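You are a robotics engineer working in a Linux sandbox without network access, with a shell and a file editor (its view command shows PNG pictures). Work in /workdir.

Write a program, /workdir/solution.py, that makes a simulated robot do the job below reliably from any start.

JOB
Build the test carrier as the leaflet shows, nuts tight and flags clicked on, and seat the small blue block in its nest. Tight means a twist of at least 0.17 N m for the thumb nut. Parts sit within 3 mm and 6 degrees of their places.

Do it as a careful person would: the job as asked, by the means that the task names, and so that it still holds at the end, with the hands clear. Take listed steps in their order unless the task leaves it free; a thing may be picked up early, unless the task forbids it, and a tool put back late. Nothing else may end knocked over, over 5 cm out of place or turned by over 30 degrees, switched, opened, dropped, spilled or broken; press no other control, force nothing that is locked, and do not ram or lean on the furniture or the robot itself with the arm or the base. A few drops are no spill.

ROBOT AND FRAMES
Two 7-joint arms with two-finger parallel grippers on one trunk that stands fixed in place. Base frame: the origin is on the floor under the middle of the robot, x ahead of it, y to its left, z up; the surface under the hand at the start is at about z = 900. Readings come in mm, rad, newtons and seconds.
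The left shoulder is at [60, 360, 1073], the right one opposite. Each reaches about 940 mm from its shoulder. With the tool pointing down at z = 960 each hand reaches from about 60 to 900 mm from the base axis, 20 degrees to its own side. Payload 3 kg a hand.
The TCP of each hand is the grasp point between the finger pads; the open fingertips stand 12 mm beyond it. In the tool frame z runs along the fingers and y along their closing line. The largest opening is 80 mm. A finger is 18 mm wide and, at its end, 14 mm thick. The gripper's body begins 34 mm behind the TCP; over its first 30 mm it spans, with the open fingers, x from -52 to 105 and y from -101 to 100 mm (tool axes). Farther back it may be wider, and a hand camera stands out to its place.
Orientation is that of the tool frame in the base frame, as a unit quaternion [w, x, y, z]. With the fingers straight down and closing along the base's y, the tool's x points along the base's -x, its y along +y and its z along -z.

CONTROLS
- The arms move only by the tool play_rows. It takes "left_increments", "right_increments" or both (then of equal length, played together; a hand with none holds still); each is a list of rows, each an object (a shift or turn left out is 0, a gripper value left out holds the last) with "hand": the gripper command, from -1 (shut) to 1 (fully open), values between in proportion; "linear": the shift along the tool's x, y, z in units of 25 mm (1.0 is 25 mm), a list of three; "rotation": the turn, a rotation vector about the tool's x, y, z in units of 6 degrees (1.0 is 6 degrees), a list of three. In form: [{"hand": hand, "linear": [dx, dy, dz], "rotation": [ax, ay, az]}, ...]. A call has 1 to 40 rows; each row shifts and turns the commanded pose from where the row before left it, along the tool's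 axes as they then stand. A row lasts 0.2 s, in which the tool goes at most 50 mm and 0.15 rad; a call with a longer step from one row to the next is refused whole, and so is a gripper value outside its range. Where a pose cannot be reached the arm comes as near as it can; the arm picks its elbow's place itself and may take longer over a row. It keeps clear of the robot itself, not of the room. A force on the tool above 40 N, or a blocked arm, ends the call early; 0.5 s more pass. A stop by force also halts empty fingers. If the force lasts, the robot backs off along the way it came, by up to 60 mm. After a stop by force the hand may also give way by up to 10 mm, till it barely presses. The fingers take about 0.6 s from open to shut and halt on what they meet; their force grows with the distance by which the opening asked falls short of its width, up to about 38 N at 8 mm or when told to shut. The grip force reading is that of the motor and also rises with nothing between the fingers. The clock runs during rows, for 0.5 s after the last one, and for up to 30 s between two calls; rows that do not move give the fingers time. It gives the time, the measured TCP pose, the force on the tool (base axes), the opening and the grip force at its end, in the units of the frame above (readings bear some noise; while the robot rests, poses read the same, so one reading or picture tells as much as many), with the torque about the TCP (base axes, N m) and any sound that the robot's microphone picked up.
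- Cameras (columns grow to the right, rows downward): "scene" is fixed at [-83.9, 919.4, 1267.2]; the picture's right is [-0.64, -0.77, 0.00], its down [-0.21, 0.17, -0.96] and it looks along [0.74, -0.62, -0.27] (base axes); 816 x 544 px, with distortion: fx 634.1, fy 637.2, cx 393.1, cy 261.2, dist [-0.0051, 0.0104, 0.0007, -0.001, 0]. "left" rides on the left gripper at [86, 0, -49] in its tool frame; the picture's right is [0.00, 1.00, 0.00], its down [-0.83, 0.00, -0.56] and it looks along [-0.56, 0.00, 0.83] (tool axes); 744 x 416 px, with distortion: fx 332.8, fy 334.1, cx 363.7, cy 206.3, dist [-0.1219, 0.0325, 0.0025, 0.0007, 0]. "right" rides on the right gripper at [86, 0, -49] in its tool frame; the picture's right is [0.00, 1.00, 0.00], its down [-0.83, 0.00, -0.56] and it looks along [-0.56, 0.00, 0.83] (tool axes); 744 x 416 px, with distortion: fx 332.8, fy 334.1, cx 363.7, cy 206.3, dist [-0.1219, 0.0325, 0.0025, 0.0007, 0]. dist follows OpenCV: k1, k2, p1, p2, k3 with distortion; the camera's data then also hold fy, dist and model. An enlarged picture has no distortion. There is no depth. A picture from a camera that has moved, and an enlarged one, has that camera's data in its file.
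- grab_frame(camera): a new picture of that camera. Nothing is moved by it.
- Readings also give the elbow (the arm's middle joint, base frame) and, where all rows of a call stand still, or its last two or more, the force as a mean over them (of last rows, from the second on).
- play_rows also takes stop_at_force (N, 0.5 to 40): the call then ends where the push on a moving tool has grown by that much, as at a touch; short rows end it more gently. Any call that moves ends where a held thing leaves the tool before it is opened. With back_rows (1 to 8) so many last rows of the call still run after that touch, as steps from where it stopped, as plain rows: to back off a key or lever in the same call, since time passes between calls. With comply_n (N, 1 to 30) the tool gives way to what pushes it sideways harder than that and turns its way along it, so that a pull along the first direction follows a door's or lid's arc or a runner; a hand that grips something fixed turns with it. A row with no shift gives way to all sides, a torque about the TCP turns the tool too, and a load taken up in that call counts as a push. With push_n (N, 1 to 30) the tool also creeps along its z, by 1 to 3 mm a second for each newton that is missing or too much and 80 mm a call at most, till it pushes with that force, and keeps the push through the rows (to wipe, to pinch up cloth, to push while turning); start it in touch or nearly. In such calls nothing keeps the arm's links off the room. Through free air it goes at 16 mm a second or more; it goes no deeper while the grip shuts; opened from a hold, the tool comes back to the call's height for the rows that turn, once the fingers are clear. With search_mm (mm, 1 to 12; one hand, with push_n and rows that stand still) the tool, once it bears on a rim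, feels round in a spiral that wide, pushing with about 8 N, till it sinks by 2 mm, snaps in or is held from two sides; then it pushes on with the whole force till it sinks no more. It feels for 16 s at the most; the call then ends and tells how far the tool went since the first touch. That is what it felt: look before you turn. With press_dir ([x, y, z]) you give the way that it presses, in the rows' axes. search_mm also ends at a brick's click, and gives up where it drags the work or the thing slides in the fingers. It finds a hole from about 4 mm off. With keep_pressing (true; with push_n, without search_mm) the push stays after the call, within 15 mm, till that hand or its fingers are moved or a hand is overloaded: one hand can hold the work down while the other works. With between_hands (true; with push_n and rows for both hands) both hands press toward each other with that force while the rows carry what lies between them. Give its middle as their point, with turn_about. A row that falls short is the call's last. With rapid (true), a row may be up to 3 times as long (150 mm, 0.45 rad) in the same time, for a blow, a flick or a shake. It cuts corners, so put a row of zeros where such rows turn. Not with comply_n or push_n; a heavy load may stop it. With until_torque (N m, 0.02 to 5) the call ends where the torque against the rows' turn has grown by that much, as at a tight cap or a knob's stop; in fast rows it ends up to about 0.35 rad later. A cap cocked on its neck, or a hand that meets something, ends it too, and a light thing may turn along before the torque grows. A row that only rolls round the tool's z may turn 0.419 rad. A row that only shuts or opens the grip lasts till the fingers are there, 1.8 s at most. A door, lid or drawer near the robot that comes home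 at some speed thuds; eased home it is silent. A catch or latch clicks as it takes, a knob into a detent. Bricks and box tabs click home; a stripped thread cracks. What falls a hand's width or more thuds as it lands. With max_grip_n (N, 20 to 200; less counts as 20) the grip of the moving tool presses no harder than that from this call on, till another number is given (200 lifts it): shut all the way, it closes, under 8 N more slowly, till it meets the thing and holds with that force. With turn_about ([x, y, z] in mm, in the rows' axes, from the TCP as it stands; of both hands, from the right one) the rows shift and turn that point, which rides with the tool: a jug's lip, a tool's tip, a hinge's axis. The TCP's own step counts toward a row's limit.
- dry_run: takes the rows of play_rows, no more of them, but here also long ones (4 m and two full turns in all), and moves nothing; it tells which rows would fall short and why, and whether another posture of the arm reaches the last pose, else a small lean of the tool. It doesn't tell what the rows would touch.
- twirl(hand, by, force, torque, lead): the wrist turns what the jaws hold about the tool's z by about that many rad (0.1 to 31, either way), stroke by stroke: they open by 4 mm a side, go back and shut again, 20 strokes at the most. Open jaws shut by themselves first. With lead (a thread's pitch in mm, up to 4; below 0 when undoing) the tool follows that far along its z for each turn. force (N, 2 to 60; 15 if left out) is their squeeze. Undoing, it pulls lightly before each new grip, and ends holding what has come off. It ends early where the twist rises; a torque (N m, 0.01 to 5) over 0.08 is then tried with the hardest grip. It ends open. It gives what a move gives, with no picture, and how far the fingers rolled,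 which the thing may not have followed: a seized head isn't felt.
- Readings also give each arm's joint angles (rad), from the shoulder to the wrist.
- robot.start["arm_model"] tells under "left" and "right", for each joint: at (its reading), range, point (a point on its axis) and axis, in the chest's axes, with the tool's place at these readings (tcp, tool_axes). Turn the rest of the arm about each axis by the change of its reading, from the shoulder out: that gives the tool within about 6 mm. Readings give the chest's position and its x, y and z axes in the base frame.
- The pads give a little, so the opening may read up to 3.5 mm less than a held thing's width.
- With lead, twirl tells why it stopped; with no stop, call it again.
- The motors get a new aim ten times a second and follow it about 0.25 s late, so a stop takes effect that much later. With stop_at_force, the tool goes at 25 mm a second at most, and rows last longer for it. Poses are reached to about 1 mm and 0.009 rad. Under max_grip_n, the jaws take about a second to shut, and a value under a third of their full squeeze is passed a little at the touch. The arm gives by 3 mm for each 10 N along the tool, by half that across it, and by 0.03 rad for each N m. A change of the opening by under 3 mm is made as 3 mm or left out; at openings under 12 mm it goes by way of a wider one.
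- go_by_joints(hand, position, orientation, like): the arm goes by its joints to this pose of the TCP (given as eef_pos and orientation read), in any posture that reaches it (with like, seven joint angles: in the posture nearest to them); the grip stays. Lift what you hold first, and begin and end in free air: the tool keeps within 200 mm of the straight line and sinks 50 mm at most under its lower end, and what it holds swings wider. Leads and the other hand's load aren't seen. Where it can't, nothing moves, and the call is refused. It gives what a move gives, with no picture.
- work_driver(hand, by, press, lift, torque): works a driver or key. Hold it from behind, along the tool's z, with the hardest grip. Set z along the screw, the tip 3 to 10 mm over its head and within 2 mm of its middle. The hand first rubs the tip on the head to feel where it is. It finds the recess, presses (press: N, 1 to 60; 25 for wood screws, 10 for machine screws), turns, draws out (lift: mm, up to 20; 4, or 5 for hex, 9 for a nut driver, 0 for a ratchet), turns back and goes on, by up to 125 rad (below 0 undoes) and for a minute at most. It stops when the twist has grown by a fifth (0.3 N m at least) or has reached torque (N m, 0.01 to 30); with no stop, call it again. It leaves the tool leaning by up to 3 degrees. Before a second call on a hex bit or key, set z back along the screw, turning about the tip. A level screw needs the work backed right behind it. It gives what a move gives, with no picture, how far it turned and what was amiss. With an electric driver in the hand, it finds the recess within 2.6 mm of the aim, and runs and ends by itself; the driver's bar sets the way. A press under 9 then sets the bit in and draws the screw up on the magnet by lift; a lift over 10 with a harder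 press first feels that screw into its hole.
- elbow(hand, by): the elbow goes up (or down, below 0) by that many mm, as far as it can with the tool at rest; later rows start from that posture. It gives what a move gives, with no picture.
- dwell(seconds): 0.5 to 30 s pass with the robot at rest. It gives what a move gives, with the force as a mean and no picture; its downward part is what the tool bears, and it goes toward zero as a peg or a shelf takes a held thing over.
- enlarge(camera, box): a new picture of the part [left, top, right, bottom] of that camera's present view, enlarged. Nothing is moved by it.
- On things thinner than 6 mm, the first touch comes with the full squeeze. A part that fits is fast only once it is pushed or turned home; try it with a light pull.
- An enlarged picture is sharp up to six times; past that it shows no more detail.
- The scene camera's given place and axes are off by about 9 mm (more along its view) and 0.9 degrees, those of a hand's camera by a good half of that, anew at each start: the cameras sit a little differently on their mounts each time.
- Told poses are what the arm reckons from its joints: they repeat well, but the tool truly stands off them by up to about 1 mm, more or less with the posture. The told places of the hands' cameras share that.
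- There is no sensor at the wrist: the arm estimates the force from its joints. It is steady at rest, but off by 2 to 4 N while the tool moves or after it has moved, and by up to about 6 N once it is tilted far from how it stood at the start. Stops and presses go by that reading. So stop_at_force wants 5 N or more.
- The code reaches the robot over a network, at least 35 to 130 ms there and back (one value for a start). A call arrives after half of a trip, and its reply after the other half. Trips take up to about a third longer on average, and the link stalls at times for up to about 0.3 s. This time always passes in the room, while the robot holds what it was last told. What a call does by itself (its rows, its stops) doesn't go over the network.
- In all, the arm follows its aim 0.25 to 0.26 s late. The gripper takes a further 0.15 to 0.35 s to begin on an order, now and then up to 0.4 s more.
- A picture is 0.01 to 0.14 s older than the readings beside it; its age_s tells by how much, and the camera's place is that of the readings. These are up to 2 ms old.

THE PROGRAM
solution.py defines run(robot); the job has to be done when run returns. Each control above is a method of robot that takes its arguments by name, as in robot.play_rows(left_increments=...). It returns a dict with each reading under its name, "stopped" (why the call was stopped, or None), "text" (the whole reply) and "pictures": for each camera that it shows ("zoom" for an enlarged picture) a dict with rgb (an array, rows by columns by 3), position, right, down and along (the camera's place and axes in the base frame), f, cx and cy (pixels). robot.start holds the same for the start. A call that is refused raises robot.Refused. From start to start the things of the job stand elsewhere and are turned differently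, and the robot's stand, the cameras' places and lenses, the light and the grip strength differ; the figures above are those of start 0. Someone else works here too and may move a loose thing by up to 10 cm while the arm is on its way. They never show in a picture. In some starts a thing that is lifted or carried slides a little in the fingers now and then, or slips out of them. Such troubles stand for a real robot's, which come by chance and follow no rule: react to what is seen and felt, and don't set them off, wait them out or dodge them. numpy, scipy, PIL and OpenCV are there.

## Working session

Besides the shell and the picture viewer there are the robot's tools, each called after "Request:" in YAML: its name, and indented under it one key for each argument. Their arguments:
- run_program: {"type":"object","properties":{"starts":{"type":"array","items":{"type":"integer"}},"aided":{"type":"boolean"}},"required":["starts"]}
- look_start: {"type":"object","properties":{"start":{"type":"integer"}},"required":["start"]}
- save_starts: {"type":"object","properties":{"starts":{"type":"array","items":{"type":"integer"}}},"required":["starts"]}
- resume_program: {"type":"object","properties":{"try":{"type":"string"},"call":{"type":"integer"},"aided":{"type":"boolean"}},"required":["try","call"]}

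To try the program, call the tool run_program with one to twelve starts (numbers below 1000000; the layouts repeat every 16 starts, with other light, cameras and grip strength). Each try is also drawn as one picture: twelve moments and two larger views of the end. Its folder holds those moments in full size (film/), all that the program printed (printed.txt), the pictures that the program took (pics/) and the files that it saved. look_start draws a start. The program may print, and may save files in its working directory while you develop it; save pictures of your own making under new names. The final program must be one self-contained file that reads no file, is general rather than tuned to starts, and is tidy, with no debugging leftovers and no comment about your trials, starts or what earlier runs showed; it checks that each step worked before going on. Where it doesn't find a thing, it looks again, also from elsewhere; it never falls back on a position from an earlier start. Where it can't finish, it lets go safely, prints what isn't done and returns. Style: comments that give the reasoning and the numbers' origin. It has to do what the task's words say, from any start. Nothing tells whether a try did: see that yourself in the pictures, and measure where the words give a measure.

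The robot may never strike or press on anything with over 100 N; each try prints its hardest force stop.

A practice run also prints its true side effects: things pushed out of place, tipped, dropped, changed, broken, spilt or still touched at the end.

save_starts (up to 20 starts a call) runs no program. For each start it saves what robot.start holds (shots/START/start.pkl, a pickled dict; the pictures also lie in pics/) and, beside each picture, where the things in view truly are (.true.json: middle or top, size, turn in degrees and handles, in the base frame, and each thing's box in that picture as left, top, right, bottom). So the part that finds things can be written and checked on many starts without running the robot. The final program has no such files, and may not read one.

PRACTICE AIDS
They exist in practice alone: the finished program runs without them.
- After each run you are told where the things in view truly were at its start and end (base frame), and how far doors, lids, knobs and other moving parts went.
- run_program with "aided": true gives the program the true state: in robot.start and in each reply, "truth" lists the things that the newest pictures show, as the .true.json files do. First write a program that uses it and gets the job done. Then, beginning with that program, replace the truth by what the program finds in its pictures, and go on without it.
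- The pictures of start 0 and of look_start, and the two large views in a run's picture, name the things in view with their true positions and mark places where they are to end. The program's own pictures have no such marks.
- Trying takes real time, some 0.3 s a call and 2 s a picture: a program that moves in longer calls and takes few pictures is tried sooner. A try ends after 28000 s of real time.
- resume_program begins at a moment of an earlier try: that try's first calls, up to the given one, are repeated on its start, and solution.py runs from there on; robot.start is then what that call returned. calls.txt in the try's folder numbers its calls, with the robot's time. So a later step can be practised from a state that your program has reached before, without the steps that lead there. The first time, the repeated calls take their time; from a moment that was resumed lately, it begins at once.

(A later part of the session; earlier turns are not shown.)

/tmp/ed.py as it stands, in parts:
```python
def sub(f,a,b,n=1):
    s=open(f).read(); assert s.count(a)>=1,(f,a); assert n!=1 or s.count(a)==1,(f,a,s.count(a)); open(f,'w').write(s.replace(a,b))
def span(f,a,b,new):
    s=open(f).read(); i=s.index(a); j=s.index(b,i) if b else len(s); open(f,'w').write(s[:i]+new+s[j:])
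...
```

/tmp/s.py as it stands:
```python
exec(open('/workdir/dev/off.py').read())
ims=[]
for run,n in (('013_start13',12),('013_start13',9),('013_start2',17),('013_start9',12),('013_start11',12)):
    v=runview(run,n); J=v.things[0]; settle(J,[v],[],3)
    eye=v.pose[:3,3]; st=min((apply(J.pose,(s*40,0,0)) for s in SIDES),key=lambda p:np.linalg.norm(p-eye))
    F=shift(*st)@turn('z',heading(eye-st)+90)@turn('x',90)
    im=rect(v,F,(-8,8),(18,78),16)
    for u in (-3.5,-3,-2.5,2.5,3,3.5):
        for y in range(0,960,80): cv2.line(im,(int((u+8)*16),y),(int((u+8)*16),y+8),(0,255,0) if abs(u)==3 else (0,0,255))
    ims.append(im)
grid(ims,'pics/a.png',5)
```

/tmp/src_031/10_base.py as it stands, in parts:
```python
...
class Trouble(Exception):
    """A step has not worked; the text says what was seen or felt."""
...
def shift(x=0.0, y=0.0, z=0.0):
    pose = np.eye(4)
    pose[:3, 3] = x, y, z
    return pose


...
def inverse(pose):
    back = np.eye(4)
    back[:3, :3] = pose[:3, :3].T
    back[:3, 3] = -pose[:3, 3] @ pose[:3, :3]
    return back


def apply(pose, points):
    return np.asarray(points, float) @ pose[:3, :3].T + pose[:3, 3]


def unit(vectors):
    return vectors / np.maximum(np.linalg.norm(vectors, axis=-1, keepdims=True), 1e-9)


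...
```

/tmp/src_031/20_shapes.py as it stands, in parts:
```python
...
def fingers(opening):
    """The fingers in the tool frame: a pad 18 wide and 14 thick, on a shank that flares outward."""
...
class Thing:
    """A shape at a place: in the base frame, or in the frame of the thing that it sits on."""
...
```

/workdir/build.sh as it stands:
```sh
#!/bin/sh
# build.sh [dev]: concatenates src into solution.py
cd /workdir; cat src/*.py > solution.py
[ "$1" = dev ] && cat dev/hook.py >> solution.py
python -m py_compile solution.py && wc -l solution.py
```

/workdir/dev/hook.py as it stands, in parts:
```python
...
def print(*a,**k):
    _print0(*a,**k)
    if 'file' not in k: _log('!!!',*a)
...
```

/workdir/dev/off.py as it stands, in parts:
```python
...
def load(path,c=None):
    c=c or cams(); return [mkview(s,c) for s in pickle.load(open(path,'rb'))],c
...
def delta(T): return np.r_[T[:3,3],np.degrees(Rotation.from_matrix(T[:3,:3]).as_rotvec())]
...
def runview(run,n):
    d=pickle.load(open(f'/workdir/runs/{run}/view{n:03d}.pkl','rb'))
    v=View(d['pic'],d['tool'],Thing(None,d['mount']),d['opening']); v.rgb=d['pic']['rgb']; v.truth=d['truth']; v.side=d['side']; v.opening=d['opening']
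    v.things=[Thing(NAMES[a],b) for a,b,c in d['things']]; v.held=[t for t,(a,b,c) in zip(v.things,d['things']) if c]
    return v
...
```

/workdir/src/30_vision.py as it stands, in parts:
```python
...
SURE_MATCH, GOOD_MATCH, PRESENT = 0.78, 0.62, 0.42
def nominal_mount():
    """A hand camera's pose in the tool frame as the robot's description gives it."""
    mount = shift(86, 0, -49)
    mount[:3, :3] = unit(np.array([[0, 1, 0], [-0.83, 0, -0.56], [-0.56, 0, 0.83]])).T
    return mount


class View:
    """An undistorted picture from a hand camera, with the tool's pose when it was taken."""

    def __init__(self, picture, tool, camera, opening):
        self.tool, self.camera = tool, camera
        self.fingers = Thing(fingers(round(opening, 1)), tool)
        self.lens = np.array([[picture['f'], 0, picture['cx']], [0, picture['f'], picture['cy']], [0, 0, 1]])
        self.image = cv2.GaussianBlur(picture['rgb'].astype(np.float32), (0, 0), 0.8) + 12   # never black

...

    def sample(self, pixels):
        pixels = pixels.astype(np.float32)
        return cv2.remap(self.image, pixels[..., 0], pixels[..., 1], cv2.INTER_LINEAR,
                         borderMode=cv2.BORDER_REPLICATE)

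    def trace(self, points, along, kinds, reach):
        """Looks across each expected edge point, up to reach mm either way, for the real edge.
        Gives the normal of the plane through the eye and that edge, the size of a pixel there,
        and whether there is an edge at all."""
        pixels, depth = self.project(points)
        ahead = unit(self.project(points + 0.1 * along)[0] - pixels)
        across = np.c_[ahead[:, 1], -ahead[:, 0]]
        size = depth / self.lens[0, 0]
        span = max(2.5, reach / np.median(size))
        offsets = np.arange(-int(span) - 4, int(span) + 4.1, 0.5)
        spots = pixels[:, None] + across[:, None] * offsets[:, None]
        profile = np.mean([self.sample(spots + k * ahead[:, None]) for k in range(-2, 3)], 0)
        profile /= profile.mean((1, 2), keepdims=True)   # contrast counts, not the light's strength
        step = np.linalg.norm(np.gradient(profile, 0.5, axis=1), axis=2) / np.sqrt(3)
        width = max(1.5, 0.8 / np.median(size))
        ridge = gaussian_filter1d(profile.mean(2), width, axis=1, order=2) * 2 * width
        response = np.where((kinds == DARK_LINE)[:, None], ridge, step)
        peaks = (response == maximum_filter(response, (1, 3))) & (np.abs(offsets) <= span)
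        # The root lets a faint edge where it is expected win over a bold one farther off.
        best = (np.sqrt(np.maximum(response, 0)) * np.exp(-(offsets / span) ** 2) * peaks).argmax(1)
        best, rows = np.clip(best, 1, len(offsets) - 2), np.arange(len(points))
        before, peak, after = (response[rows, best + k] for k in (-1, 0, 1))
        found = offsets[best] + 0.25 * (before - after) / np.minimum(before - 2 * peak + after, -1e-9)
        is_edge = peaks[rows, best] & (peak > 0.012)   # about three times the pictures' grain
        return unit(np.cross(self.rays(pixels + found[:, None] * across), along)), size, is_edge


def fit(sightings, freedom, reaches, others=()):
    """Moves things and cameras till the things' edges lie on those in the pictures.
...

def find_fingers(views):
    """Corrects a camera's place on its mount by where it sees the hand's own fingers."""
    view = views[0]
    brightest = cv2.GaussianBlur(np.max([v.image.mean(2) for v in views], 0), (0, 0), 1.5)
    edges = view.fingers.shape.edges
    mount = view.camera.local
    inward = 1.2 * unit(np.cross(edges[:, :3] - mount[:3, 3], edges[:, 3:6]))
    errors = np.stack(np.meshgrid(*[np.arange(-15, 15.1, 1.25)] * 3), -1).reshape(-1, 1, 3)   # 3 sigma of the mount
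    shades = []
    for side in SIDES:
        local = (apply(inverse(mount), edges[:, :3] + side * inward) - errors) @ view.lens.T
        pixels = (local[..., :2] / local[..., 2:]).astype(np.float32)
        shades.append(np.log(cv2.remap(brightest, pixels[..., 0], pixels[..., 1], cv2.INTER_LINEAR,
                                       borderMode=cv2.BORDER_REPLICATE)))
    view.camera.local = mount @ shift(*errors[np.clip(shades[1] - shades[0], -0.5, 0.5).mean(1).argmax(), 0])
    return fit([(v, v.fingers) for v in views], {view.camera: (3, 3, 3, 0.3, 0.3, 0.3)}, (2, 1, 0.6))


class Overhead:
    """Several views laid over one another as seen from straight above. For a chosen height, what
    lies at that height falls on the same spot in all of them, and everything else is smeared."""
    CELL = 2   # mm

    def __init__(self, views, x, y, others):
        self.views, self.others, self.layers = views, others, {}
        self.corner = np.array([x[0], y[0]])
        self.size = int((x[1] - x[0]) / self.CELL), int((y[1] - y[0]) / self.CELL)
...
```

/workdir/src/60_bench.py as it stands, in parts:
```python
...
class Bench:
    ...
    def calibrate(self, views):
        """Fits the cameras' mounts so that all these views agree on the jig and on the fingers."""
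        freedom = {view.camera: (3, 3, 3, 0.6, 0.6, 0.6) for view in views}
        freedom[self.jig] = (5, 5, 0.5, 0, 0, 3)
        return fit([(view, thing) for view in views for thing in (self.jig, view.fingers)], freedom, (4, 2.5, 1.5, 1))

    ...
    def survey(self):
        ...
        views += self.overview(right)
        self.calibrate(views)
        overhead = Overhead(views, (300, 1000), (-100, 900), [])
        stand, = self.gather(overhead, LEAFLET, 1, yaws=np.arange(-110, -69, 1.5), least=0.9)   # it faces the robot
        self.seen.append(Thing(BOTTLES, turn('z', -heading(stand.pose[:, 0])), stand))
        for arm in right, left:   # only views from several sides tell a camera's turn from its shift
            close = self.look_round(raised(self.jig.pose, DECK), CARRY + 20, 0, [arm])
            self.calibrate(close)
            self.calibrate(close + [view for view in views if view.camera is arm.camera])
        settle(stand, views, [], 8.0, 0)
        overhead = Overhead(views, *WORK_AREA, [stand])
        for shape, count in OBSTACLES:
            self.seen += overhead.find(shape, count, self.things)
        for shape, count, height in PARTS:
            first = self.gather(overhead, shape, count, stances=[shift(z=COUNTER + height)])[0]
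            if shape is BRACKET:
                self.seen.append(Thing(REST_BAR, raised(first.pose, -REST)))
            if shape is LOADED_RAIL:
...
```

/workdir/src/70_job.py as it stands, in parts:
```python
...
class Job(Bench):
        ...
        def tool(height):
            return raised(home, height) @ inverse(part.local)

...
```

```bash
cd /workdir; export OMP_NUM_THREADS=1 OPENBLAS_NUM_THREADS=1; cat > /tmp/e1.py <<'E'
exec(open('/tmp/ed.py').read())
span(V,'def find_fingers(views):','class Overhead:','''def find_fingers(views):
    """Corrects a camera's place on its mount by where it sees the hand's own fingers. Of all
    places within four times its stated error, that one wins at which it is dark inside the pads'
    borders and light outside. Darkness counts more, as the grey shanks have light outside too."""
    view = views[0]
    brightest = cv2.GaussianBlur(np.max([v.image.mean(2) for v in views], 0), (0, 0), 1.5)
    edges, mount = view.fingers.shape.edges, view.camera.local
    inward = 1.2 * unit(np.cross(edges[:, :3] - mount[:3, 3], edges[:, 3:6]))
    errors = np.stack(np.meshgrid(*[np.arange(-most, most + 1, 1.25) for most in (12.5, 12.5, 25)]), -1).reshape(-1, 1, 3)
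    score = 0
    for side, weight in ((1, -1.5), (-1, 1)):
        local = (apply(inverse(mount), edges[:, :3] + side * inward) - errors) @ view.lens.T
        score += weight * np.log(sample(brightest, local[..., :2] / local[..., 2:])).mean(1)
    view.camera.local = mount @ shift(*errors[score.argmax(), 0])
    return fit([(v, v.fingers) for v in views], {view.camera: (3, 3, 3, 0.3, 0.3, 0.3)}, (2, 1, 0.6))


''')
sub(V,'''    def sample(self, pixels):
        pixels = pixels.astype(np.float32)
        return cv2.remap(self.image, pixels[..., 0], pixels[..., 1], cv2.INTER_LINEAR,
                         borderMode=cv2.BORDER_REPLICATE)

''','')
sub(V,'[self.sample(spots + k','[sample(self.image, spots + k')
sub(V,'class View:','''def sample(image, pixels):
    pixels = pixels.astype(np.float32)
    return cv2.remap(image, pixels[..., 0], pixels[..., 1], cv2.INTER_LINEAR, borderMode=cv2.BORDER_REPLICATE)


class View:''')
E
cat /tmp/ed.py; python /tmp/e1.py; cat > /tmp/c4.py <<'E'
exec(open('/workdir/dev/off.py').read())
D=pickle.load(open('/tmp/fing.pkl','rb'))
E=[]
for key,(run,x,im,lens,op) in D.items():
    vs=[v for v in (runview(run,n) for n in range(8)) if v.side==key[1] and v.tool[2,3]>1200][:4]
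    cam=Thing(None,nominal_mount())
    for v in vs: v.camera=cam
    t=time.time(); m=find_fingers(vs); e=delta(inverse(nominal_mount())@cam.local)[:3]-x[:3]; E.append([*e,m])
    if m<0.9 or np.abs(e).max()>2: print(key,m,e,time.time()-t)
E=np.array(E); print(E.mean(0),E.std(0),E.min(0))
E
python /tmp/c4.py
```

```text
def sub(f,a,b,n=1):
    s=open(f).read(); assert s.count(a)>=1,(f,a); assert n!=1 or s.count(a)==1,(f,a,s.count(a)); open(f,'w').write(s.replace(a,b))
def span(f,a,b,new):
    s=open(f).read(); i=s.index(a); j=s.index(b,i) if b else len(s); open(f,'w').write(s[:i]+new+s[j:])
S,V,A,P,B,J=('/workdir/src/%s.py'%n for n in ('20_shapes','30_vision','40_arm','50_plan','60_bench','70_job'))
('1031', 'right') 1.0 [ 7.17 -3.57 -2.56] 0.13899970054626465
[ 0.3   0.24 -0.2   1.  ] [0.72 0.56 0.31 0.  ] [-1.08 -3.57 -2.56  0.99]
```

```bash
cd /workdir; export OMP_NUM_THREADS=1 OPENBLAS_NUM_THREADS=1; cat > /tmp/e2.py <<'E'
exec(open('/tmp/ed.py').read())
sub(B,'''            self.calibrate(close + [view for view in views if view.camera is arm.camera])
''','''            if self.calibrate(close + [view for view in views if view.camera is arm.camera]) < PRESENT:
                raise Trouble(f"the {arm.side} camera's views of the jig do not agree")
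''')
E
python /tmp/e2.py; ./build.sh dev; cp -r src /tmp/src_032
```

```text
2167 solution.py
```

Request:
run_program:
  starts: [1031,1040,1041,1044,1045,1046,1047,1048,1049,1050,1052,1053]
  aided: true

```text
start 1031: the program ran to its end; ended at 788 s after 393 calls; force stops 0; side effects: none; picture: runs/032_start1031/film.png
truly, at the start (base frame, mm): belt jig middle [611.0, 164.0, 935.0], turned 170.0 degrees; belt bracket middle [605.0, 261.0, 915.0], turned -6.0 degrees; carrier puck middle [657.0, -97.0, 912.0], turned 68.0 degrees; spacer middle [546.0, -68.0, 908.0], turned 31.0 degrees; washer middle [482.0, 194.0, 914.0], turned -103.0 degrees; spacer middle [495.0, 85.0, 908.0], turned -135.0 degrees; washer middle [470.0, 142.0, 914.0], turned -103.0 degrees; small block middle [660.0, 57.0, 922.0], turned -111.0 degrees; thumb nut middle [646.0, -254.0, 913.0], turned 148.0 degrees; sensor flag middle [557.0, 25.0, 913.0], turned -21.0 degrees; thumb nut middle [532.0, -212.0, 913.0], turned 3.0 degrees; sensor flag middle [470.0, -219.0, 913.0], turned -80.0 degrees; parts rest middle [476.0, 168.0, 906.0], turned -13.0 degrees; parts rest middle [605.0, 261.0, 906.0], turned -6.0 degrees; carrier leaflet middle [570.0, 537.0, 1033.0], turned -83.0 degrees; plastic cup middle [750.0, 270.0, 938.0], turned -90.0 degrees
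truly, at the end (base frame, mm): belt jig middle [610.0, 164.0, 935.0], turned 170.0 degrees; belt bracket middle [610.0, 164.0, 926.0], turned -10.0 degrees; carrier puck middle [610.0, 164.0, 956.0], turned 170.0 degrees; spacer middle [649.0, 157.0, 937.0], turned 52.0 degrees; washer middle [571.0, 170.0, 955.0], turned -171.0 degrees; spacer middle [571.0, 170.0, 937.0], turned -129.0 degrees; washer middle [650.0, 157.0, 955.0], turned -175.0 degrees; small block middle [610.0, 164.0, 976.0], turned 170.0 degrees; thumb nut middle [650.0, 157.0, 970.0], turned 143.0 degrees; sensor flag middle [603.0, 125.0, 967.0], turned -15.0 degrees; thumb nut middle [571.0, 171.0, 970.0], turned 15.0 degrees; sensor flag middle [617.0, 203.0, 967.0], turned -90.0 degrees; carrier leaflet middle [570.0, 537.0, 1033.0], turned -83.0 degrees
truly, parts that move: main switch turns from 0 (shut) to 90 (open) degrees: 0 at the start, 0 to 0 on the way, 0 at the end; first lane key slides from 0 (shut) to 5 (open) mm: -0 at the start, -0 to -0 on the way, -0 at the end
The carrier is built, its nuts are tight, its flags clicked on, and the block is in its nest.

start 1040: the program ran to its end; ended at 827 s after 402 calls; force stops 0; side effects: none; picture: runs/032_start1040/film.png
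truly, at the start (base frame, mm): belt jig middle [684.0, 220.0, 935.0], turned -76.0 degrees; belt bracket middle [575.0, 375.0, 915.0], turned -2.0 degrees; carrier puck middle [658.0, 63.0, 912.0], turned -174.0 degrees; spacer middle [551.0, 23.0, 908.0], turned -44.0 degrees; washer middle [535.0, 169.0, 914.0], turned -91.0 degrees; spacer middle [553.0, 226.0, 908.0], turned 94.0 degrees; washer middle [533.0, 115.0, 914.0], turned -91.0 degrees; small block middle [942.0, 119.0, 922.0], turned -138.0 degrees; thumb nut middle [557.0, -66.0, 913.0], turned -30.0 degrees; sensor flag middle [649.0, -32.0, 913.0], turned 125.0 degrees; thumb nut middle [654.0, -153.0, 913.0], turned 57.0 degrees; sensor flag middle [702.0, -47.0, 913.0], turned -103.0 degrees; parts rest middle [575.0, 375.0, 906.0], turned -2.0 degrees; plastic cup middle [800.0, 370.0, 938.0], turned -90.0 degrees; plastic cup middle [810.0, 250.0, 938.0], turned -90.0 degrees; parts rest middle [534.0, 142.0, 906.0], turned -1.0 degrees
truly, at the end (base frame, mm): belt jig middle [684.0, 220.0, 935.0], turned -77.0 degrees; belt bracket middle [684.0, 220.0, 926.0], turned 103.0 degrees; carrier puck middle [684.0, 220.0, 956.0], turned -77.0 degrees; spacer middle [693.0, 181.0, 937.0], turned -47.0 degrees; washer middle [675.0, 258.0, 955.0], turned -62.0 degrees; spacer middle [675.0, 258.0, 937.0], turned 109.0 degrees; washer middle [693.0, 181.0, 955.0], turned -77.0 degrees; small block middle [683.0, 220.0, 976.0], turned -76.0 degrees; thumb nut middle [675.0, 259.0, 970.0], turned -29.0 degrees; sensor flag middle [645.0, 211.0, 967.0], turned 64.0 degrees; thumb nut middle [693.0, 181.0, 970.0], turned 63.0 degrees; sensor flag middle [722.0, 229.0, 967.0], turned -88.0 degrees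; carrier leaflet middle [631.0, 656.0, 1033.0], turned -87.0 degrees; parts rest middle [575.0, 375.0, 906.0], turned -2.0 degrees
truly, parts that move: main switch turns from 0 (shut) to 90 (open) degrees: 0 at the start, 0 to 0 on the way, 0 at the end; first lane key slides from 0 (shut) to 5 (open) mm: -0 at the start, -0 to -0 on the way, -0 at the end; second lane key slides from 0 (shut) to 5 (open) mm: -0 at the start, -0 to -0 on the way, -0 at the end; sugar syrup pump slides from 0 (shut) to 13 (open) mm: -0 at the start, -0 to -0 on the way, -0 at the end
The carrier is built, its nuts are tight, its flags clicked on, and the block is in its nest.

start 1041: the program ran to its end; ended at 842 s after 419 calls; force stops 0; side effects: none; picture: runs/032_start1041/film.png
truly, at the start (base frame, mm): belt jig middle [638.0, 48.0, 935.0], turned 90.0 degrees; belt bracket middle [599.0, 179.0, 915.0], turned 2.0 degrees; carrier puck middle [648.0, -107.0, 912.0], turned -4.0 degrees; spacer middle [517.0, -118.0, 908.0], turned 74.0 degrees; washer middle [532.0, 105.0, 914.0], turned -101.0 degrees; spacer middle [789.0, 6.0, 908.0], turned 33.0 degrees; washer middle [521.0, 53.0, 914.0], turned -101.0 degrees; small block middle [892.0, 7.0, 922.0], turned -83.0 degrees; thumb nut middle [707.0, -245.0, 913.0], turned 165.0 degrees; sensor flag middle [774.0, -112.0, 913.0], turned -152.0 degrees; thumb nut middle [660.0, -192.0, 913.0], turned 104.0 degrees; sensor flag middle [541.0, -63.0, 913.0], turned 161.0 degrees; parts rest middle [526.0, 79.0, 906.0], turned -11.0 degrees; parts rest middle [599.0, 179.0, 906.0], turned 2.0 degrees; plastic cup middle [800.0, 220.0, 938.0], turned -90.0 degrees; carrier leaflet middle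 [611.0, 484.0, 1033.0], turned -85.0 degrees
truly, at the end (base frame, mm): belt jig middle [638.0, 48.0, 935.0], turned 90.0 degrees; belt bracket middle [638.0, 48.0, 926.0], turned 90.0 degrees; carrier puck middle [638.0, 48.0, 956.0], turned 90.0 degrees; spacer middle [637.0, 8.0, 937.0], turned 83.0 degrees; washer middle [638.0, 89.0, 955.0], turned -122.0 degrees; spacer middle [638.0, 88.0, 937.0], turned 48.0 degrees; washer middle [637.0, 8.0, 955.0], turned -71.0 degrees; small block middle [638.0, 48.0, 976.0], turned 180.0 degrees; thumb nut middle [638.0, 8.0, 970.0], turned 173.0 degrees; sensor flag middle [598.0, 48.0, 967.0], turned -138.0 degrees; thumb nut middle [638.0, 88.0, 970.0], turned 98.0 degrees; sensor flag middle [678.0, 48.0, 967.0], turned 131.0 degrees; carrier leaflet middle [611.0, 484.0, 1033.0], turned -85.0 degrees
truly, parts that move: first lane key slides from 0 (shut) to 5 (open) mm: -0 at the start, -0 to -0 on the way, -0 at the end; main switch turns from 0 (shut) to 90 (open) degrees: 0 at the start, 0 to 0 on the way, 0 at the end; sugar syrup pump slides from 0 (shut) to 13 (open) mm: -0 at the start, -0 to -0 on the way, -0 at the end
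The carrier is built, its nuts are tight, its flags clicked on, and the block is in its nest.

start 1044: the program ran to its end; ended at 831 s after 404 calls; force stops 0; side effects: none; picture: runs/032_start1044/film.png
truly, at the start (base frame, mm): belt jig middle [604.0, 191.0, 935.0], turned -88.0 degrees; belt bracket middle [603.0, 311.0, 915.0], turned 13.0 degrees; carrier puck middle [797.0, 40.0, 912.0], turned -103.0 degrees; spacer middle [683.0, -1.0, 908.0], turned -111.0 degrees; washer middle [464.0, 113.0, 914.0], turned -79.0 degrees; spacer middle [472.0, 301.0, 908.0], turned 93.0 degrees; washer middle [475.0, 60.0, 914.0], turned -79.0 degrees; small block middle [580.0, -12.0, 922.0], turned 111.0 degrees; thumb nut middle [479.0, -100.0, 913.0], turned 154.0 degrees; sensor flag middle [583.0, 65.0, 913.0], turned -95.0 degrees; thumb nut middle [704.0, -163.0, 913.0], turned -127.0 degrees; sensor flag middle [611.0, -166.0, 913.0], turned 159.0 degrees; parts rest middle [603.0, 311.0, 906.0], turned 13.0 degrees; parts rest middle [470.0, 86.0, 906.0], turned 11.0 degrees; plastic cup middle [750.0, 320.0, 938.0], turned -90.0 degrees; carrier leaflet middle [590.0, 594.0, 1033.0], turned -85.0 degrees
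truly, at the end (base frame, mm): belt jig middle [604.0, 190.0, 935.0], turned -88.0 degrees; belt bracket middle [604.0, 190.0, 926.0], turned 92.0 degrees; carrier puck middle [604.0, 191.0, 956.0], turned -88.0 degrees; spacer middle [605.0, 150.0, 937.0], turned -110.0 degrees; washer middle [603.0, 231.0, 955.0], turned -72.0 degrees; spacer middle [603.0, 230.0, 937.0], turned 81.0 degrees; washer middle [605.0, 150.0, 955.0], turned -73.0 degrees; small block middle [604.0, 191.0, 976.0], turned 2.0 degrees; thumb nut middle [603.0, 230.0, 970.0], turned 164.0 degrees; sensor flag middle [564.0, 190.0, 967.0], turned -30.0 degrees; thumb nut middle [605.0, 150.0, 970.0], turned -141.0 degrees; sensor flag middle [644.0, 192.0, 967.0], turned -108.0 degrees; carrier leaflet middle [590.0, 594.0, 1033.0], turned -85.0 degrees
truly, parts that move: main switch turns from 0 (shut) to 90 (open) degrees: 0 at the start, 0 to 0 on the way, 0 at the end; sugar syrup pump slides from 0 (shut) to 13 (open) mm: -0 at the start, -0 to -0 on the way, -0 at the end; first lane key slides from 0 (shut) to 5 (open) mm: -0 at the start, -0 to -0 on the way, -0 at the end; second lane key slides from 0 (shut) to 5 (open) mm: -0 at the start, -0 to -0 on the way, -0 at the end
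The carrier is built, its nuts are tight, its flags clicked on, and the block is in its nest.

start 1045: the program ran to its end; ended at 812 s after 405 calls; force stops 0; side effects: none; picture: runs/032_start1045/film.png
truly, at the start (base frame, mm): belt jig middle [571.0, 53.0, 935.0], turned -96.0 degrees; belt bracket middle [630.0, 209.0, 915.0], turned 2.0 degrees; carrier puck middle [615.0, -105.0, 912.0], turned -90.0 degrees; spacer middle [531.0, 191.0, 908.0], turned -48.0 degrees; washer middle [465.0, 28.0, 914.0], turned -92.0 degrees; spacer middle [665.0, 134.0, 908.0], turned 9.0 degrees; washer middle [464.0, -26.0, 914.0], turned -92.0 degrees; small block middle [749.0, -37.0, 922.0], turned 94.0 degrees; thumb nut middle [641.0, -265.0, 913.0], turned -103.0 degrees; sensor flag middle [461.0, 176.0, 913.0], turned 83.0 degrees; thumb nut middle [476.0, -85.0, 913.0], turned -38.0 degrees; sensor flag middle [575.0, -259.0, 913.0], turned 49.0 degrees; parts rest middle [464.0, 1.0, 906.0], turned -2.0 degrees; carrier leaflet middle [571.0, 476.0, 1033.0], turned -83.0 degrees; spirit measure middle [760.0, 330.0, 944.0], turned -90.0 degrees; parts rest middle [630.0, 209.0, 906.0], turned 2.0 degrees
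truly, at the end (base frame, mm): belt jig middle [572.0, 53.0, 935.0], turned -96.0 degrees; belt bracket middle [572.0, 53.0, 926.0], turned 84.0 degrees; carrier puck middle [572.0, 53.0, 956.0], turned -96.0 degrees; spacer middle [568.0, 13.0, 937.0], turned -54.0 degrees; washer middle [576.0, 92.0, 955.0], turned 114.0 degrees; spacer middle [576.0, 92.0, 937.0], turned -5.0 degrees; washer middle [568.0, 13.0, 955.0], turned -98.0 degrees; small block middle [573.0, 52.0, 976.0], turned 84.0 degrees; thumb nut middle [567.0, 13.0, 970.0], turned -92.0 degrees; sensor flag middle [532.0, 57.0, 967.0], turned -13.0 degrees; thumb nut middle [576.0, 92.0, 970.0], turned -51.0 degrees; sensor flag middle [612.0, 48.0, 967.0], turned -13.0 degrees; carrier leaflet middle [571.0, 476.0, 1033.0], turned -83.0 degrees
truly, parts that move: main switch turns from 0 (shut) to 90 (open) degrees: 0 at the start, 0 to 0 on the way, 0 at the end; first lane key slides from 0 (shut) to 5 (open) mm: -0 at the start, -0 to -0 on the way, -0 at the end
Setback: a part has slipped out of the right hand.
The carrier is built, its nuts are tight, its flags clicked on, and the block is in its nest.

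start 1046: the program ran to its end; ended at 833 s after 246 calls; force stops 0; side effects: none; picture: runs/032_start1046/film.png
truly, at the start (base frame, mm): belt jig middle [594.0, 76.0, 935.0], turned -105.0 degrees; belt bracket middle [568.0, 214.0, 915.0], turned 0.0 degrees; carrier puck middle [586.0, -89.0, 912.0], turned -172.0 degrees; spacer middle [770.0, 27.0, 908.0], turned -23.0 degrees; washer middle [472.0, 62.0, 914.0], turned -100.0 degrees; spacer middle [492.0, -147.0, 908.0], turned 49.0 degrees; washer middle [462.0, 9.0, 914.0], turned -100.0 degrees; small block middle [808.0, -48.0, 922.0], turned -18.0 degrees; thumb nut middle [719.0, -72.0, 913.0], turned -36.0 degrees; sensor flag middle [463.0, -39.0, 913.0], turned -26.0 degrees; thumb nut middle [555.0, -247.0, 913.0], turned -99.0 degrees; sensor flag middle [671.0, -169.0, 913.0], turned -12.0 degrees; carrier leaflet middle [577.0, 464.0, 1033.0], turned -88.0 degrees; parts rest middle [568.0, 214.0, 906.0], turned 0.0 degrees; plastic cup middle [750.0, 220.0, 938.0], turned -90.0 degrees; spirit measure middle [760.0, 330.0, 944.0], turned -90.0 degrees
truly, at the end (base frame, mm): belt jig middle [593.0, 76.0, 935.0], turned -105.0 degrees; belt bracket middle [593.0, 76.0, 926.0], turned 75.0 degrees; carrier puck middle [586.0, -89.0, 912.0], turned -172.0 degrees; spacer middle [604.0, 115.0, 937.0], turned -21.0 degrees; washer middle [472.0, 62.0, 914.0], turned -100.0 degrees; spacer middle [597.0, -12.0, 909.0], turned 75.0 degrees; washer middle [462.0, 9.0, 914.0], turned -100.0 degrees; small block middle [808.0, -48.0, 922.0], turned -18.0 degrees; thumb nut middle [719.0, -72.0, 913.0], turned -36.0 degrees; sensor flag middle [463.0, -39.0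, 913.0], turned -26.0 degrees; thumb nut middle [555.0, -247.0, 913.0], turned -99.0 degrees; sensor flag middle [671.0, -169.0, 913.0], turned -12.0 degrees; carrier leaflet middle [577.0, 464.0, 1033.0], turned -88.0 degrees
truly, parts that move: main switch turns from 0 (shut) to 90 (open) degrees: 0 at the start, 0 to 0 on the way, 0 at the end; sugar syrup pump slides from 0 (shut) to 13 (open) mm: -0 at the start, -0 to -0 on the way, -0 at the end; first lane key slides from 0 (shut) to 5 (open) mm: -0 at the start, -0 to -0 on the way, -0 at the end
Setback: a part has slipped out of the left hand.
solution.py:555: UserWarning: Gimbal lock detected. Setting third angle to zero since it is not possible to uniquely determine all angles.
  match = fit([(view, thing) for view in views], freedom, (reach, reach * 0.6, reach * 0.35), others)
solution.py:2126: UserWarning: Gimbal lock detected. Setting third angle to zero since it is not possible to uniquely determine all angles.
  if after: after(self,r,*a)
Setback: there is no room to grasp the spacer.
Setback: the spacer has moved.
Setback: there is no room to grasp the spacer.
Setback: the spacer has moved.
Setback: there is no room to grasp the spacer.
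Setback: there is no room to grasp the spacer.
Setback: there is no room to grasp the spacer.
Setback: there is no room to grasp the spacer.
Setback: there is no room to grasp the spacer.
Setback: there is no room to grasp the spacer.
Setback: there is no room to grasp the spacer.
Stopped: the spacer could not be put in its place. Not done: spacer, puck, washer, washer, thumb nut, thumb nut, flag, flag, block.

start 1047: the program ran to its end; ended at 861 s after 422 calls; force stops 0; side effects: none; picture: runs/032_start1047/film.png
truly, at the start (base frame, mm): belt jig middle [611.0, 164.0, 935.0], turned 170.0 degrees; belt bracket middle [605.0, 261.0, 915.0], turned -6.0 degrees; carrier puck middle [657.0, -97.0, 912.0], turned 68.0 degrees; spacer middle [546.0, -68.0, 908.0], turned 31.0 degrees; washer middle [482.0, 194.0, 914.0], turned -103.0 degrees; spacer middle [495.0, 85.0, 908.0], turned -135.0 degrees; washer middle [470.0, 142.0, 914.0], turned -103.0 degrees; small block middle [660.0, 57.0, 922.0], turned -111.0 degrees; thumb nut middle [646.0, -254.0, 913.0], turned 148.0 degrees; sensor flag middle [557.0, 25.0, 913.0], turned -21.0 degrees; thumb nut middle [532.0, -212.0, 913.0], turned 3.0 degrees; sensor flag middle [470.0, -219.0, 913.0], turned -80.0 degrees; parts rest middle [605.0, 261.0, 906.0], turned -6.0 degrees; parts rest middle [476.0, 168.0, 906.0], turned -13.0 degrees; plastic cup middle [750.0, 270.0, 938.0], turned -90.0 degrees; carrier leaflet middle [570.0, 537.0, 1033.0], turned -83.0 degrees
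truly, at the end (base frame, mm): belt jig middle [610.0, 164.0, 935.0], turned 171.0 degrees; belt bracket middle [610.0, 163.0, 926.0], turned -9.0 degrees; carrier puck middle [610.0, 164.0, 956.0], turned 170.0 degrees; spacer middle [649.0, 157.0, 937.0], turned 53.0 degrees; washer middle [570.0, 171.0, 955.0], turned -170.0 degrees; spacer middle [571.0, 170.0, 937.0], turned -129.0 degrees; washer middle [649.0, 157.0, 955.0], turned 168.0 degrees; small block middle [610.0, 165.0, 976.0], turned 170.0 degrees; thumb nut middle [649.0, 157.0, 970.0], turned 149.0 degrees; sensor flag middle [603.0, 124.0, 967.0], turned 30.0 degrees; thumb nut middle [571.0, 170.0, 970.0], turned 17.0 degrees; sensor flag middle [617.0, 203.0, 967.0], turned -90.0 degrees; carrier leaflet middle [570.0, 537.0, 1033.0], turned -83.0 degrees
truly, parts that move: main switch turns from 0 (shut) to 90 (open) degrees: 0 at the start, 0 to 0 on the way, 0 at the end
Setback: the puck has moved.
The carrier is built, its nuts are tight, its flags clicked on, and the block is in its nest.

start 1048: the program ran to its end; ended at 785 s after 399 calls; force stops 0; side effects: none; picture: runs/032_start1048/film.png
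truly, at the start (base frame, mm): belt jig middle [618.0, 201.0, 935.0], turned -84.0 degrees; belt bracket middle [684.0, 345.0, 915.0], turned -28.0 degrees; carrier puck middle [665.0, 45.0, 912.0], turned -90.0 degrees; spacer middle [593.0, 365.0, 908.0], turned -102.0 degrees; washer middle [512.0, 280.0, 914.0], turned -75.0 degrees; spacer middle [522.0, 112.0, 908.0], turned -139.0 degrees; washer middle [526.0, 228.0, 914.0], turned -75.0 degrees; small block middle [727.0, 186.0, 922.0], turned -4.0 degrees; thumb nut middle [796.0, 130.0, 913.0], turned -113.0 degrees; sensor flag middle [539.0, 68.0, 913.0], turned 152.0 degrees; thumb nut middle [710.0, 245.0, 913.0], turned -112.0 degrees; sensor flag middle [676.0, -158.0, 913.0], turned -72.0 degrees; carrier leaflet middle [615.0, 643.0, 1033.0], turned -84.0 degrees; parts rest middle [519.0, 254.0, 906.0], turned 15.0 degrees; parts rest middle [684.0, 345.0, 906.0], turned -28.0 degrees; spirit measure middle [810.0, 480.0, 944.0], turned -90.0 degrees
truly, at the end (base frame, mm): belt jig middle [618.0, 202.0, 935.0], turned -84.0 degrees; belt bracket middle [618.0, 202.0, 926.0], turned -84.0 degrees; carrier puck middle [618.0, 202.0, 956.0], turned -85.0 degrees; spacer middle [614.0, 242.0, 937.0], turned -111.0 degrees; washer middle [622.0, 162.0, 955.0], turned -85.0 degrees; spacer middle [621.0, 162.0, 937.0], turned -133.0 degrees; washer middle [614.0, 241.0, 955.0], turned -100.0 degrees; small block middle [618.0, 201.0, 976.0], turned 95.0 degrees; thumb nut middle [622.0, 162.0, 970.0], turned -144.0 degrees; sensor flag middle [578.0, 198.0, 967.0], turned 127.0 degrees; thumb nut middle [614.0, 242.0, 970.0], turned -147.0 degrees; sensor flag middle [658.0, 205.0, 967.0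], turned -36.0 degrees; carrier leaflet middle [615.0, 643.0, 1033.0], turned -84.0 degrees
truly, parts that move: main switch turns from 0 (shut) to 90 (open) degrees: 0 at the start, 0 to 0 on the way, 0 at the end; first lane key slides from 0 (shut) to 5 (open) mm: -0 at the start, -0 to -0 on the way, -0 at the end; sugar syrup pump slides from 0 (shut) to 13 (open) mm: -0 at the start, -0 to -0 on the way, -0 at the end; second lane key slides from 0 (shut) to 5 (open) mm: -0 at the start, -0 to -0 on the way, -0 at the end
The carrier is built, its nuts are tight, its flags clicked on, and the block is in its nest.

start 1049: the program ran to its end; ended at 919 s after 433 calls; force stops 0; side effects: none; picture: runs/032_start1049/film.png
truly, at the start (base frame, mm): belt jig middle [475.0, 48.0, 935.0], turned 87.0 degrees; belt bracket middle [526.0, 176.0, 915.0], turned -9.0 degrees; carrier puck middle [450.0, -112.0, 912.0], turned 1.0 degrees; spacer middle [617.0, -235.0, 908.0], turned -54.0 degrees; washer middle [368.0, 125.0, 914.0], turned -84.0 degrees; spacer middle [529.0, -222.0, 908.0], turned 70.0 degrees; washer middle [373.0, 71.0, 914.0], turned -84.0 degrees; small block middle [744.0, -105.0, 922.0], turned -88.0 degrees; thumb nut middle [526.0, -307.0, 913.0], turned -75.0 degrees; sensor flag middle [595.0, -28.0, 913.0], turned 24.0 degrees; thumb nut middle [394.0, -193.0, 913.0], turned -99.0 degrees; sensor flag middle [581.0, -178.0, 913.0], turned 133.0 degrees; sugar syrup pump middle [872.0, 150.0, 1115.0], slid to -0.0 (shut 0.0, open 13.0); lid middle [910.0, 290.0, 1159.0], turned -80.0 degrees; plastic cup middle [650.0, 170.0, 938.0], turned -90.0 degrees; spirit measure middle [660.0, 280.0, 944.0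], turned -90.0 degrees
truly, at the end (base frame, mm): belt jig middle [475.0, 49.0, 935.0], turned 87.0 degrees; belt bracket middle [475.0, 49.0, 926.0], turned 87.0 degrees; carrier puck middle [475.0, 49.0, 956.0], turned 87.0 degrees; spacer middle [473.0, 9.0, 937.0], turned -27.0 degrees; washer middle [473.0, 9.0, 955.0], turned -93.0 degrees; small block middle [475.0, 49.0, 976.0], turned 177.0 degrees; thumb nut middle [473.0, 9.0, 970.0], turned -58.0 degrees; sensor flag middle [435.0, 51.0, 967.0], turned 112.0 degrees; thumb nut middle [477.0, 89.0, 970.0], turned -99.0 degrees; sensor flag middle [515.0, 47.0, 967.0], turned 159.0 degrees; carrier leaflet middle [477.0, 461.0, 1033.0], turned -84.0 degrees
truly, parts that move: sugar syrup pump slides from 0 (shut) to 13 (open) mm: -0 at the start, -0 to -0 on the way, -0 at the end; first lane key slides from 0 (shut) to 5 (open) mm: -0 at the start, -0 to -0 on the way, -0 at the end; main switch turns from 0 (shut) to 90 (open) degrees: 0 at the start, 0 to 0 on the way, 0 at the end
Setback: the spacer has not come along.
Setback: the thumb nut has moved.
Setback: a part has slipped out of the right hand.
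The carrier is built, its nuts are tight, its flags clicked on, and the block is in its nest.

start 1050: the program ran to its end; ended at 805 s after 404 calls; force stops 0; side effects: none; picture: runs/032_start1050/film.png
truly, at the start (base frame, mm): belt jig middle [672.0, 73.0, 935.0], turned 86.0 degrees; belt bracket middle [560.0, 248.0, 915.0], turned -27.0 degrees; carrier puck middle [574.0, -92.0, 912.0], turned 78.0 degrees; spacer middle [730.0, 183.0, 908.0], turned 86.0 degrees; washer middle [562.0, 168.0, 914.0], turned -93.0 degrees; spacer middle [845.0, 72.0, 908.0], turned 154.0 degrees; washer middle [559.0, 114.0, 914.0], turned -93.0 degrees; small block middle [769.0, 38.0, 922.0], turned -11.0 degrees; thumb nut middle [642.0, -204.0, 913.0], turned 8.0 degrees; sensor flag middle [720.0, -37.0, 913.0], turned -110.0 degrees; thumb nut middle [672.0, -48.0, 913.0], turned -14.0 degrees; sensor flag middle [552.0, 56.0, 913.0], turned -61.0 degrees; carrier leaflet middle [629.0, 528.0, 1033.0], turned -90.0 degrees; parts rest middle [560.0, 248.0, 906.0], turned -27.0 degrees; parts rest middle [560.0, 141.0, 906.0], turned -3.0 degrees; spirit measure middle [810.0, 380.0, 944.0], turned -90.0 degrees
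truly, at the end (base frame, mm): belt jig middle [672.0, 73.0, 935.0], turned 86.0 degrees; belt bracket middle [671.0, 73.0, 926.0], turned -94.0 degrees; carrier puck middle [672.0, 74.0, 956.0], turned 86.0 degrees; spacer middle [674.0, 113.0, 937.0], turned 97.0 degrees; washer middle [669.0, 34.0, 955.0], turned -93.0 degrees; spacer middle [669.0, 34.0, 937.0], turned 150.0 degrees; washer middle [674.0, 113.0, 955.0], turned -110.0 degrees; small block middle [672.0, 74.0, 976.0], turned 87.0 degrees; thumb nut middle [669.0, 33.0, 970.0], turned -2.0 degrees; sensor flag middle [712.0, 71.0, 967.0], turned -177.0 degrees; thumb nut middle [674.0, 113.0, 970.0], turned -26.0 degrees; sensor flag middle [632.0, 76.0, 967.0], turned -64.0 degrees; carrier leaflet middle [629.0, 528.0, 1033.0], turned -90.0 degrees
truly, parts that move: main switch turns from 0 (shut) to 90 (open) degrees: 0 at the start, 0 to 0 on the way, 0 at the end; sugar syrup pump slides from 0 (shut) to 13 (open) mm: -0 at the start, -0 to -0 on the way, -0 at the end; first lane key slides from 0 (shut) to 5 (open) mm: -0 at the start, -0 to -0 on the way, -0 at the end; second lane key slides from 0 (shut) to 5 (open) mm: -0 at the start, -0 to -0 on the way, -0 at the end
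The carrier is built, its nuts are tight, its flags clicked on, and the block is in its nest.

start 1052: the program ran to its end; ended at 789 s after 394 calls; force stops 0; side effects: none; picture: runs/032_start1052/film.png
truly, at the start (base frame, mm): belt jig middle [576.0, 80.0, 935.0], turned -93.0 degrees; belt bracket middle [545.0, 222.0, 915.0], turned -29.0 degrees; carrier puck middle [748.0, -36.0, 912.0], turned -15.0 degrees; spacer middle [663.0, 121.0, 908.0], turned 82.0 degrees; washer middle [481.0, 150.0, 914.0], turned -89.0 degrees; spacer middle [464.0, -34.0, 908.0], turned -176.0 degrees; washer middle [482.0, 96.0, 914.0], turned -89.0 degrees; small block middle [573.0, -164.0, 922.0], turned -74.0 degrees; thumb nut middle [685.0, -255.0, 913.0], turned -179.0 degrees; sensor flag middle [602.0, -105.0, 913.0], turned 118.0 degrees; thumb nut middle [820.0, -207.0, 913.0], turned 21.0 degrees; sensor flag middle [623.0, -39.0, 913.0], turned 67.0 degrees; parts rest middle [545.0, 222.0, 906.0], turned -29.0 degrees; plastic cup middle [750.0, 220.0, 938.0], turned -90.0 degrees; spirit measure middle [760.0, 330.0, 944.0], turned -90.0 degrees; carrier leaflet middle [586.0, 516.0, 1033.0], turned -87.0 degrees
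truly, at the end (base frame, mm): belt jig middle [576.0, 80.0, 935.0], turned -93.0 degrees; belt bracket middle [576.0, 80.0, 926.0], turned -94.0 degrees; carrier puck middle [576.0, 80.0, 956.0], turned 86.0 degrees; spacer middle [579.0, 120.0, 937.0], turned 79.0 degrees; washer middle [574.0, 40.0, 955.0], turned -106.0 degrees; spacer middle [574.0, 40.0, 937.0], turned -165.0 degrees; washer middle [579.0, 120.0, 955.0], turned -124.0 degrees; small block middle [577.0, 80.0, 976.0], turned -4.0 degrees; thumb nut middle [578.0, 120.0, 970.0], turned -179.0 degrees; sensor flag middle [536.0, 82.0, 967.0], turned 98.0 degrees; thumb nut middle [574.0, 40.0, 970.0], turned 20.0 degrees; sensor flag middle [616.0, 77.0, 967.0], turned -12.0 degrees; carrier leaflet middle [586.0, 516.0, 1033.0], turned -87.0 degrees
truly, parts that move: main switch turns from 0 (shut) to 90 (open) degrees: 0 at the start, 0 to 0 on the way, 0 at the end; sugar syrup pump slides from 0 (shut) to 13 (open) mm: -0 at the start, -0 to -0 on the way, -0 at the end; first cup carrier slides from 0 (shut) to 395 (open) mm: 0 at the start, 0 to 0 on the way, 0 at the end
The carrier is built, its nuts are tight, its flags clicked on, and the block is in its nest.

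start 1053: the program ran to its end; ended at 832 s after 398 calls; force stops 0; side effects: none; picture: runs/032_start1053/film.png
truly, at the start (base frame, mm): belt jig middle [551.0, 84.0, 935.0], turned 12.0 degrees; belt bracket middle [492.0, 197.0, 915.0], turned -14.0 degrees; carrier puck middle [506.0, -190.0, 912.0], turned 101.0 degrees; spacer middle [505.0, -37.0, 908.0], turned -165.0 degrees; washer middle [423.0, 76.0, 914.0], turned -103.0 degrees; spacer middle [709.0, -13.0, 908.0], turned 4.0 degrees; washer middle [412.0, 23.0, 914.0], turned -103.0 degrees; small block middle [802.0, 50.0, 922.0], turned 18.0 degrees; thumb nut middle [775.0, -248.0, 913.0], turned -105.0 degrees; sensor flag middle [763.0, -57.0, 913.0], turned -167.0 degrees; thumb nut middle [631.0, -128.0, 913.0], turned 0.0 degrees; sensor flag middle [408.0, -151.0, 913.0], turned -37.0 degrees; spirit measure middle [710.0, 330.0, 944.0], turned -90.0 degrees; plastic cup middle [700.0, 220.0, 938.0], turned -90.0 degrees; carrier leaflet middle [539.0, 502.0, 1033.0], turned -87.0 degrees; plastic cup middle [710.0, 100.0, 938.0], turned -90.0 degrees
truly, at the end (base frame, mm): belt jig middle [550.0, 84.0, 935.0], turned 12.0 degrees; belt bracket middle [550.0, 84.0, 926.0], turned 12.0 degrees; carrier puck middle [550.0, 85.0, 956.0], turned -168.0 degrees; spacer middle [589.0, 93.0, 937.0], turned -168.0 degrees; washer middle [589.0, 93.0, 955.0], turned 54.0 degrees; spacer middle [511.0, 76.0, 937.0], turned 17.0 degrees; small block middle [550.0, 85.0, 976.0], turned 12.0 degrees; thumb nut middle [511.0, 76.0, 970.0], turned -105.0 degrees; sensor flag middle [558.0, 46.0, 967.0], turned -124.0 degrees; thumb nut middle [589.0, 93.0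, 970.0], turned -9.0 degrees; sensor flag middle [541.0, 124.0, 967.0], turned -25.0 degrees; carrier leaflet middle [539.0, 502.0, 1033.0], turned -87.0 degrees
truly, parts that move: sugar syrup pump slides from 0 (shut) to 13 (open) mm: -0 at the start, -0 to -0 on the way, -0 at the end; first cup carrier slides from 0 (shut) to 395 (open) mm: 0 at the start, 0 to 0 on the way, 0 at the end
The carrier is built, its nuts are tight, its flags clicked on, and the block is in its nest.
```

```bash
cd /workdir; grep -n "!!!\|^>\|found\|grasp \|recheck" runs/032_start1046/log.txt | cut -c1-260 | sed -n 20,75p
```

```text
132:> place spacer [365 real, 38 cpu]
141:> ease_past spacer [383 real, 38 cpu]
147:> inspect spacer [407 real, 38 cpu]
151:> pick spacer [409 real, 38 cpu]
152:> choose_grasp spacer [409 real, 38 cpu]
153:    grasp left yaw 225 bends [0 0 0 0 0 0 0] room 10.5 cost 0.0
156:    recheck v27 puck 1.1; thumb nut 0.9; flag 0.9; spacer 0.3; ERR [0.  0.3 0. ] yaw 0.0 truetilt 0
167:> place spacer [437 real, 39 cpu]
169:!!! Setback: a part has slipped out of the left hand.
170:> relocate spacer [439 real, 39 cpu]
171:> search [439 real, 39 cpu]
178:    recheck v30 jig 0.2; puck 1.2; flag 1.3; washer rail 0.3; washer 0.1; washer 0.3;
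225:    found spacer [604.5 -14.4 909.  163.7  90.    0. ] truth [([604.0, 115.0, 937.0], -21.0, 0), ([597.0, -12.0, 909.0], 75.0, 90)]
226:> pick spacer [490 real, 52 cpu]
227:> choose_grasp spacer [490 real, 52 cpu]
228:!!! Setback: there is no room to grasp the spacer.
229:> relocate spacer [525 real, 85 cpu]
230:> search [525 real, 85 cpu]
237:    recheck v36 jig 0.1; puck 0.1; thumb nut 0.5; washer rail 0.3;
320:    found spacer [ 602.7    1.2  910.4   77.8   79.5 -180. ] truth [([604.0, 115.0, 937.0], -21.0, 0), ([597.0, -12.0, 909.0], 75.0, 90)]
321:> pick spacer [596 real, 100 cpu]
322:> choose_grasp spacer [596 real, 100 cpu]
323:    grasp right yaw 180 bends [ 4. -3. -7.  0.  5.  0.  0.] room 1.2 cost 27.9
327:    recheck v42 jig 0.5; puck 0.3; thumb nut 0.8; washer rail 1.1; spacer 0.6; ERR [ 3.6  5.1 -0.1] yaw 0.0 truetilt 90
339:!!! Setback: the spacer has moved.
340:> relocate spacer [636 real, 109 cpu]
341:> search [636 real, 109 cpu]
348:    recheck v44 jig 0.9; puck 0.5; thumb nut 0.6; washer rail 0.5; washer 0.2;
395:    found spacer [604.6 -14.1 909.  164.2  90.    0. ] truth [([604.0, 115.0, 937.0], -21.0, 0), ([597.0, -12.0, 909.0], 75.0, 90)]
396:> pick spacer [680 real, 122 cpu]
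397:> choose_grasp spacer [680 real, 122 cpu]
398:!!! Setback: there is no room to grasp the spacer.
399:> relocate spacer [709 real, 150 cpu]
400:> search [709 real, 150 cpu]
407:    recheck v50 jig 0.3; puck 0.2; thumb nut 0.2; washer rail 0.3;
490:    found spacer [ 600.8   -3.3  915.6   72.9   76.6 -180. ] truth [([604.0, 115.0, 937.0], -21.0, 0), ([597.0, -12.0, 909.0], 75.0, 90)]
491:> pick spacer [788 real, 163 cpu]
492:> choose_grasp spacer [788 real, 163 cpu]
493:    grasp right yaw 180 bends [  0   0 -12   0   4   0   0] room 5.7 cost 13.5
496:    recheck v56 jig 0.6; puck 0.3; thumb nut 0.3; washer rail 0.7; washer 1.0; spacer 1.1; ERR [1.  1.6 4.7] yaw 0.0 truetilt 90
520:!!! Setback: the spacer has moved.
521:> relocate spacer [810 real, 164 cpu]
522:> search [810 real, 164 cpu]
529:    recheck v58 jig 0.9; puck 0.3; thumb nut 0.0; washer rail 0.8;
576:    found spacer [604.8 -14.1 909.  164.4  90.    0. ] truth [([604.0, 115.0, 937.0], -21.0, 0), ([597.0, -12.0, 909.0], 75.0, 90)]
577:> pick spacer [867 real, 176 cpu]
578:> choose_grasp spacer [867 real, 176 cpu]
579:!!! Setback: there is no room to grasp the spacer.
580:> relocate spacer [895 real, 204 cpu]
581:> search [895 real, 204 cpu]
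588:    recheck v64 jig 0.1; puck 0.3; thumb nut 0.2; washer rail 0.2;
671:    found spacer [ 595.9  -19.5  916.2 -108.6   79.  -180. ] truth [([604.0, 115.0, 937.0], -21.0, 0), ([597.0, -12.0, 909.0], 75.0, 90)]
672:> pick spacer [988 real, 216 cpu]
673:> choose_grasp spacer [988 real, 216 cpu]
674:!!! Setback: there is no room to grasp the spacer.
675:> relocate spacer [1006 real, 234 cpu]
```

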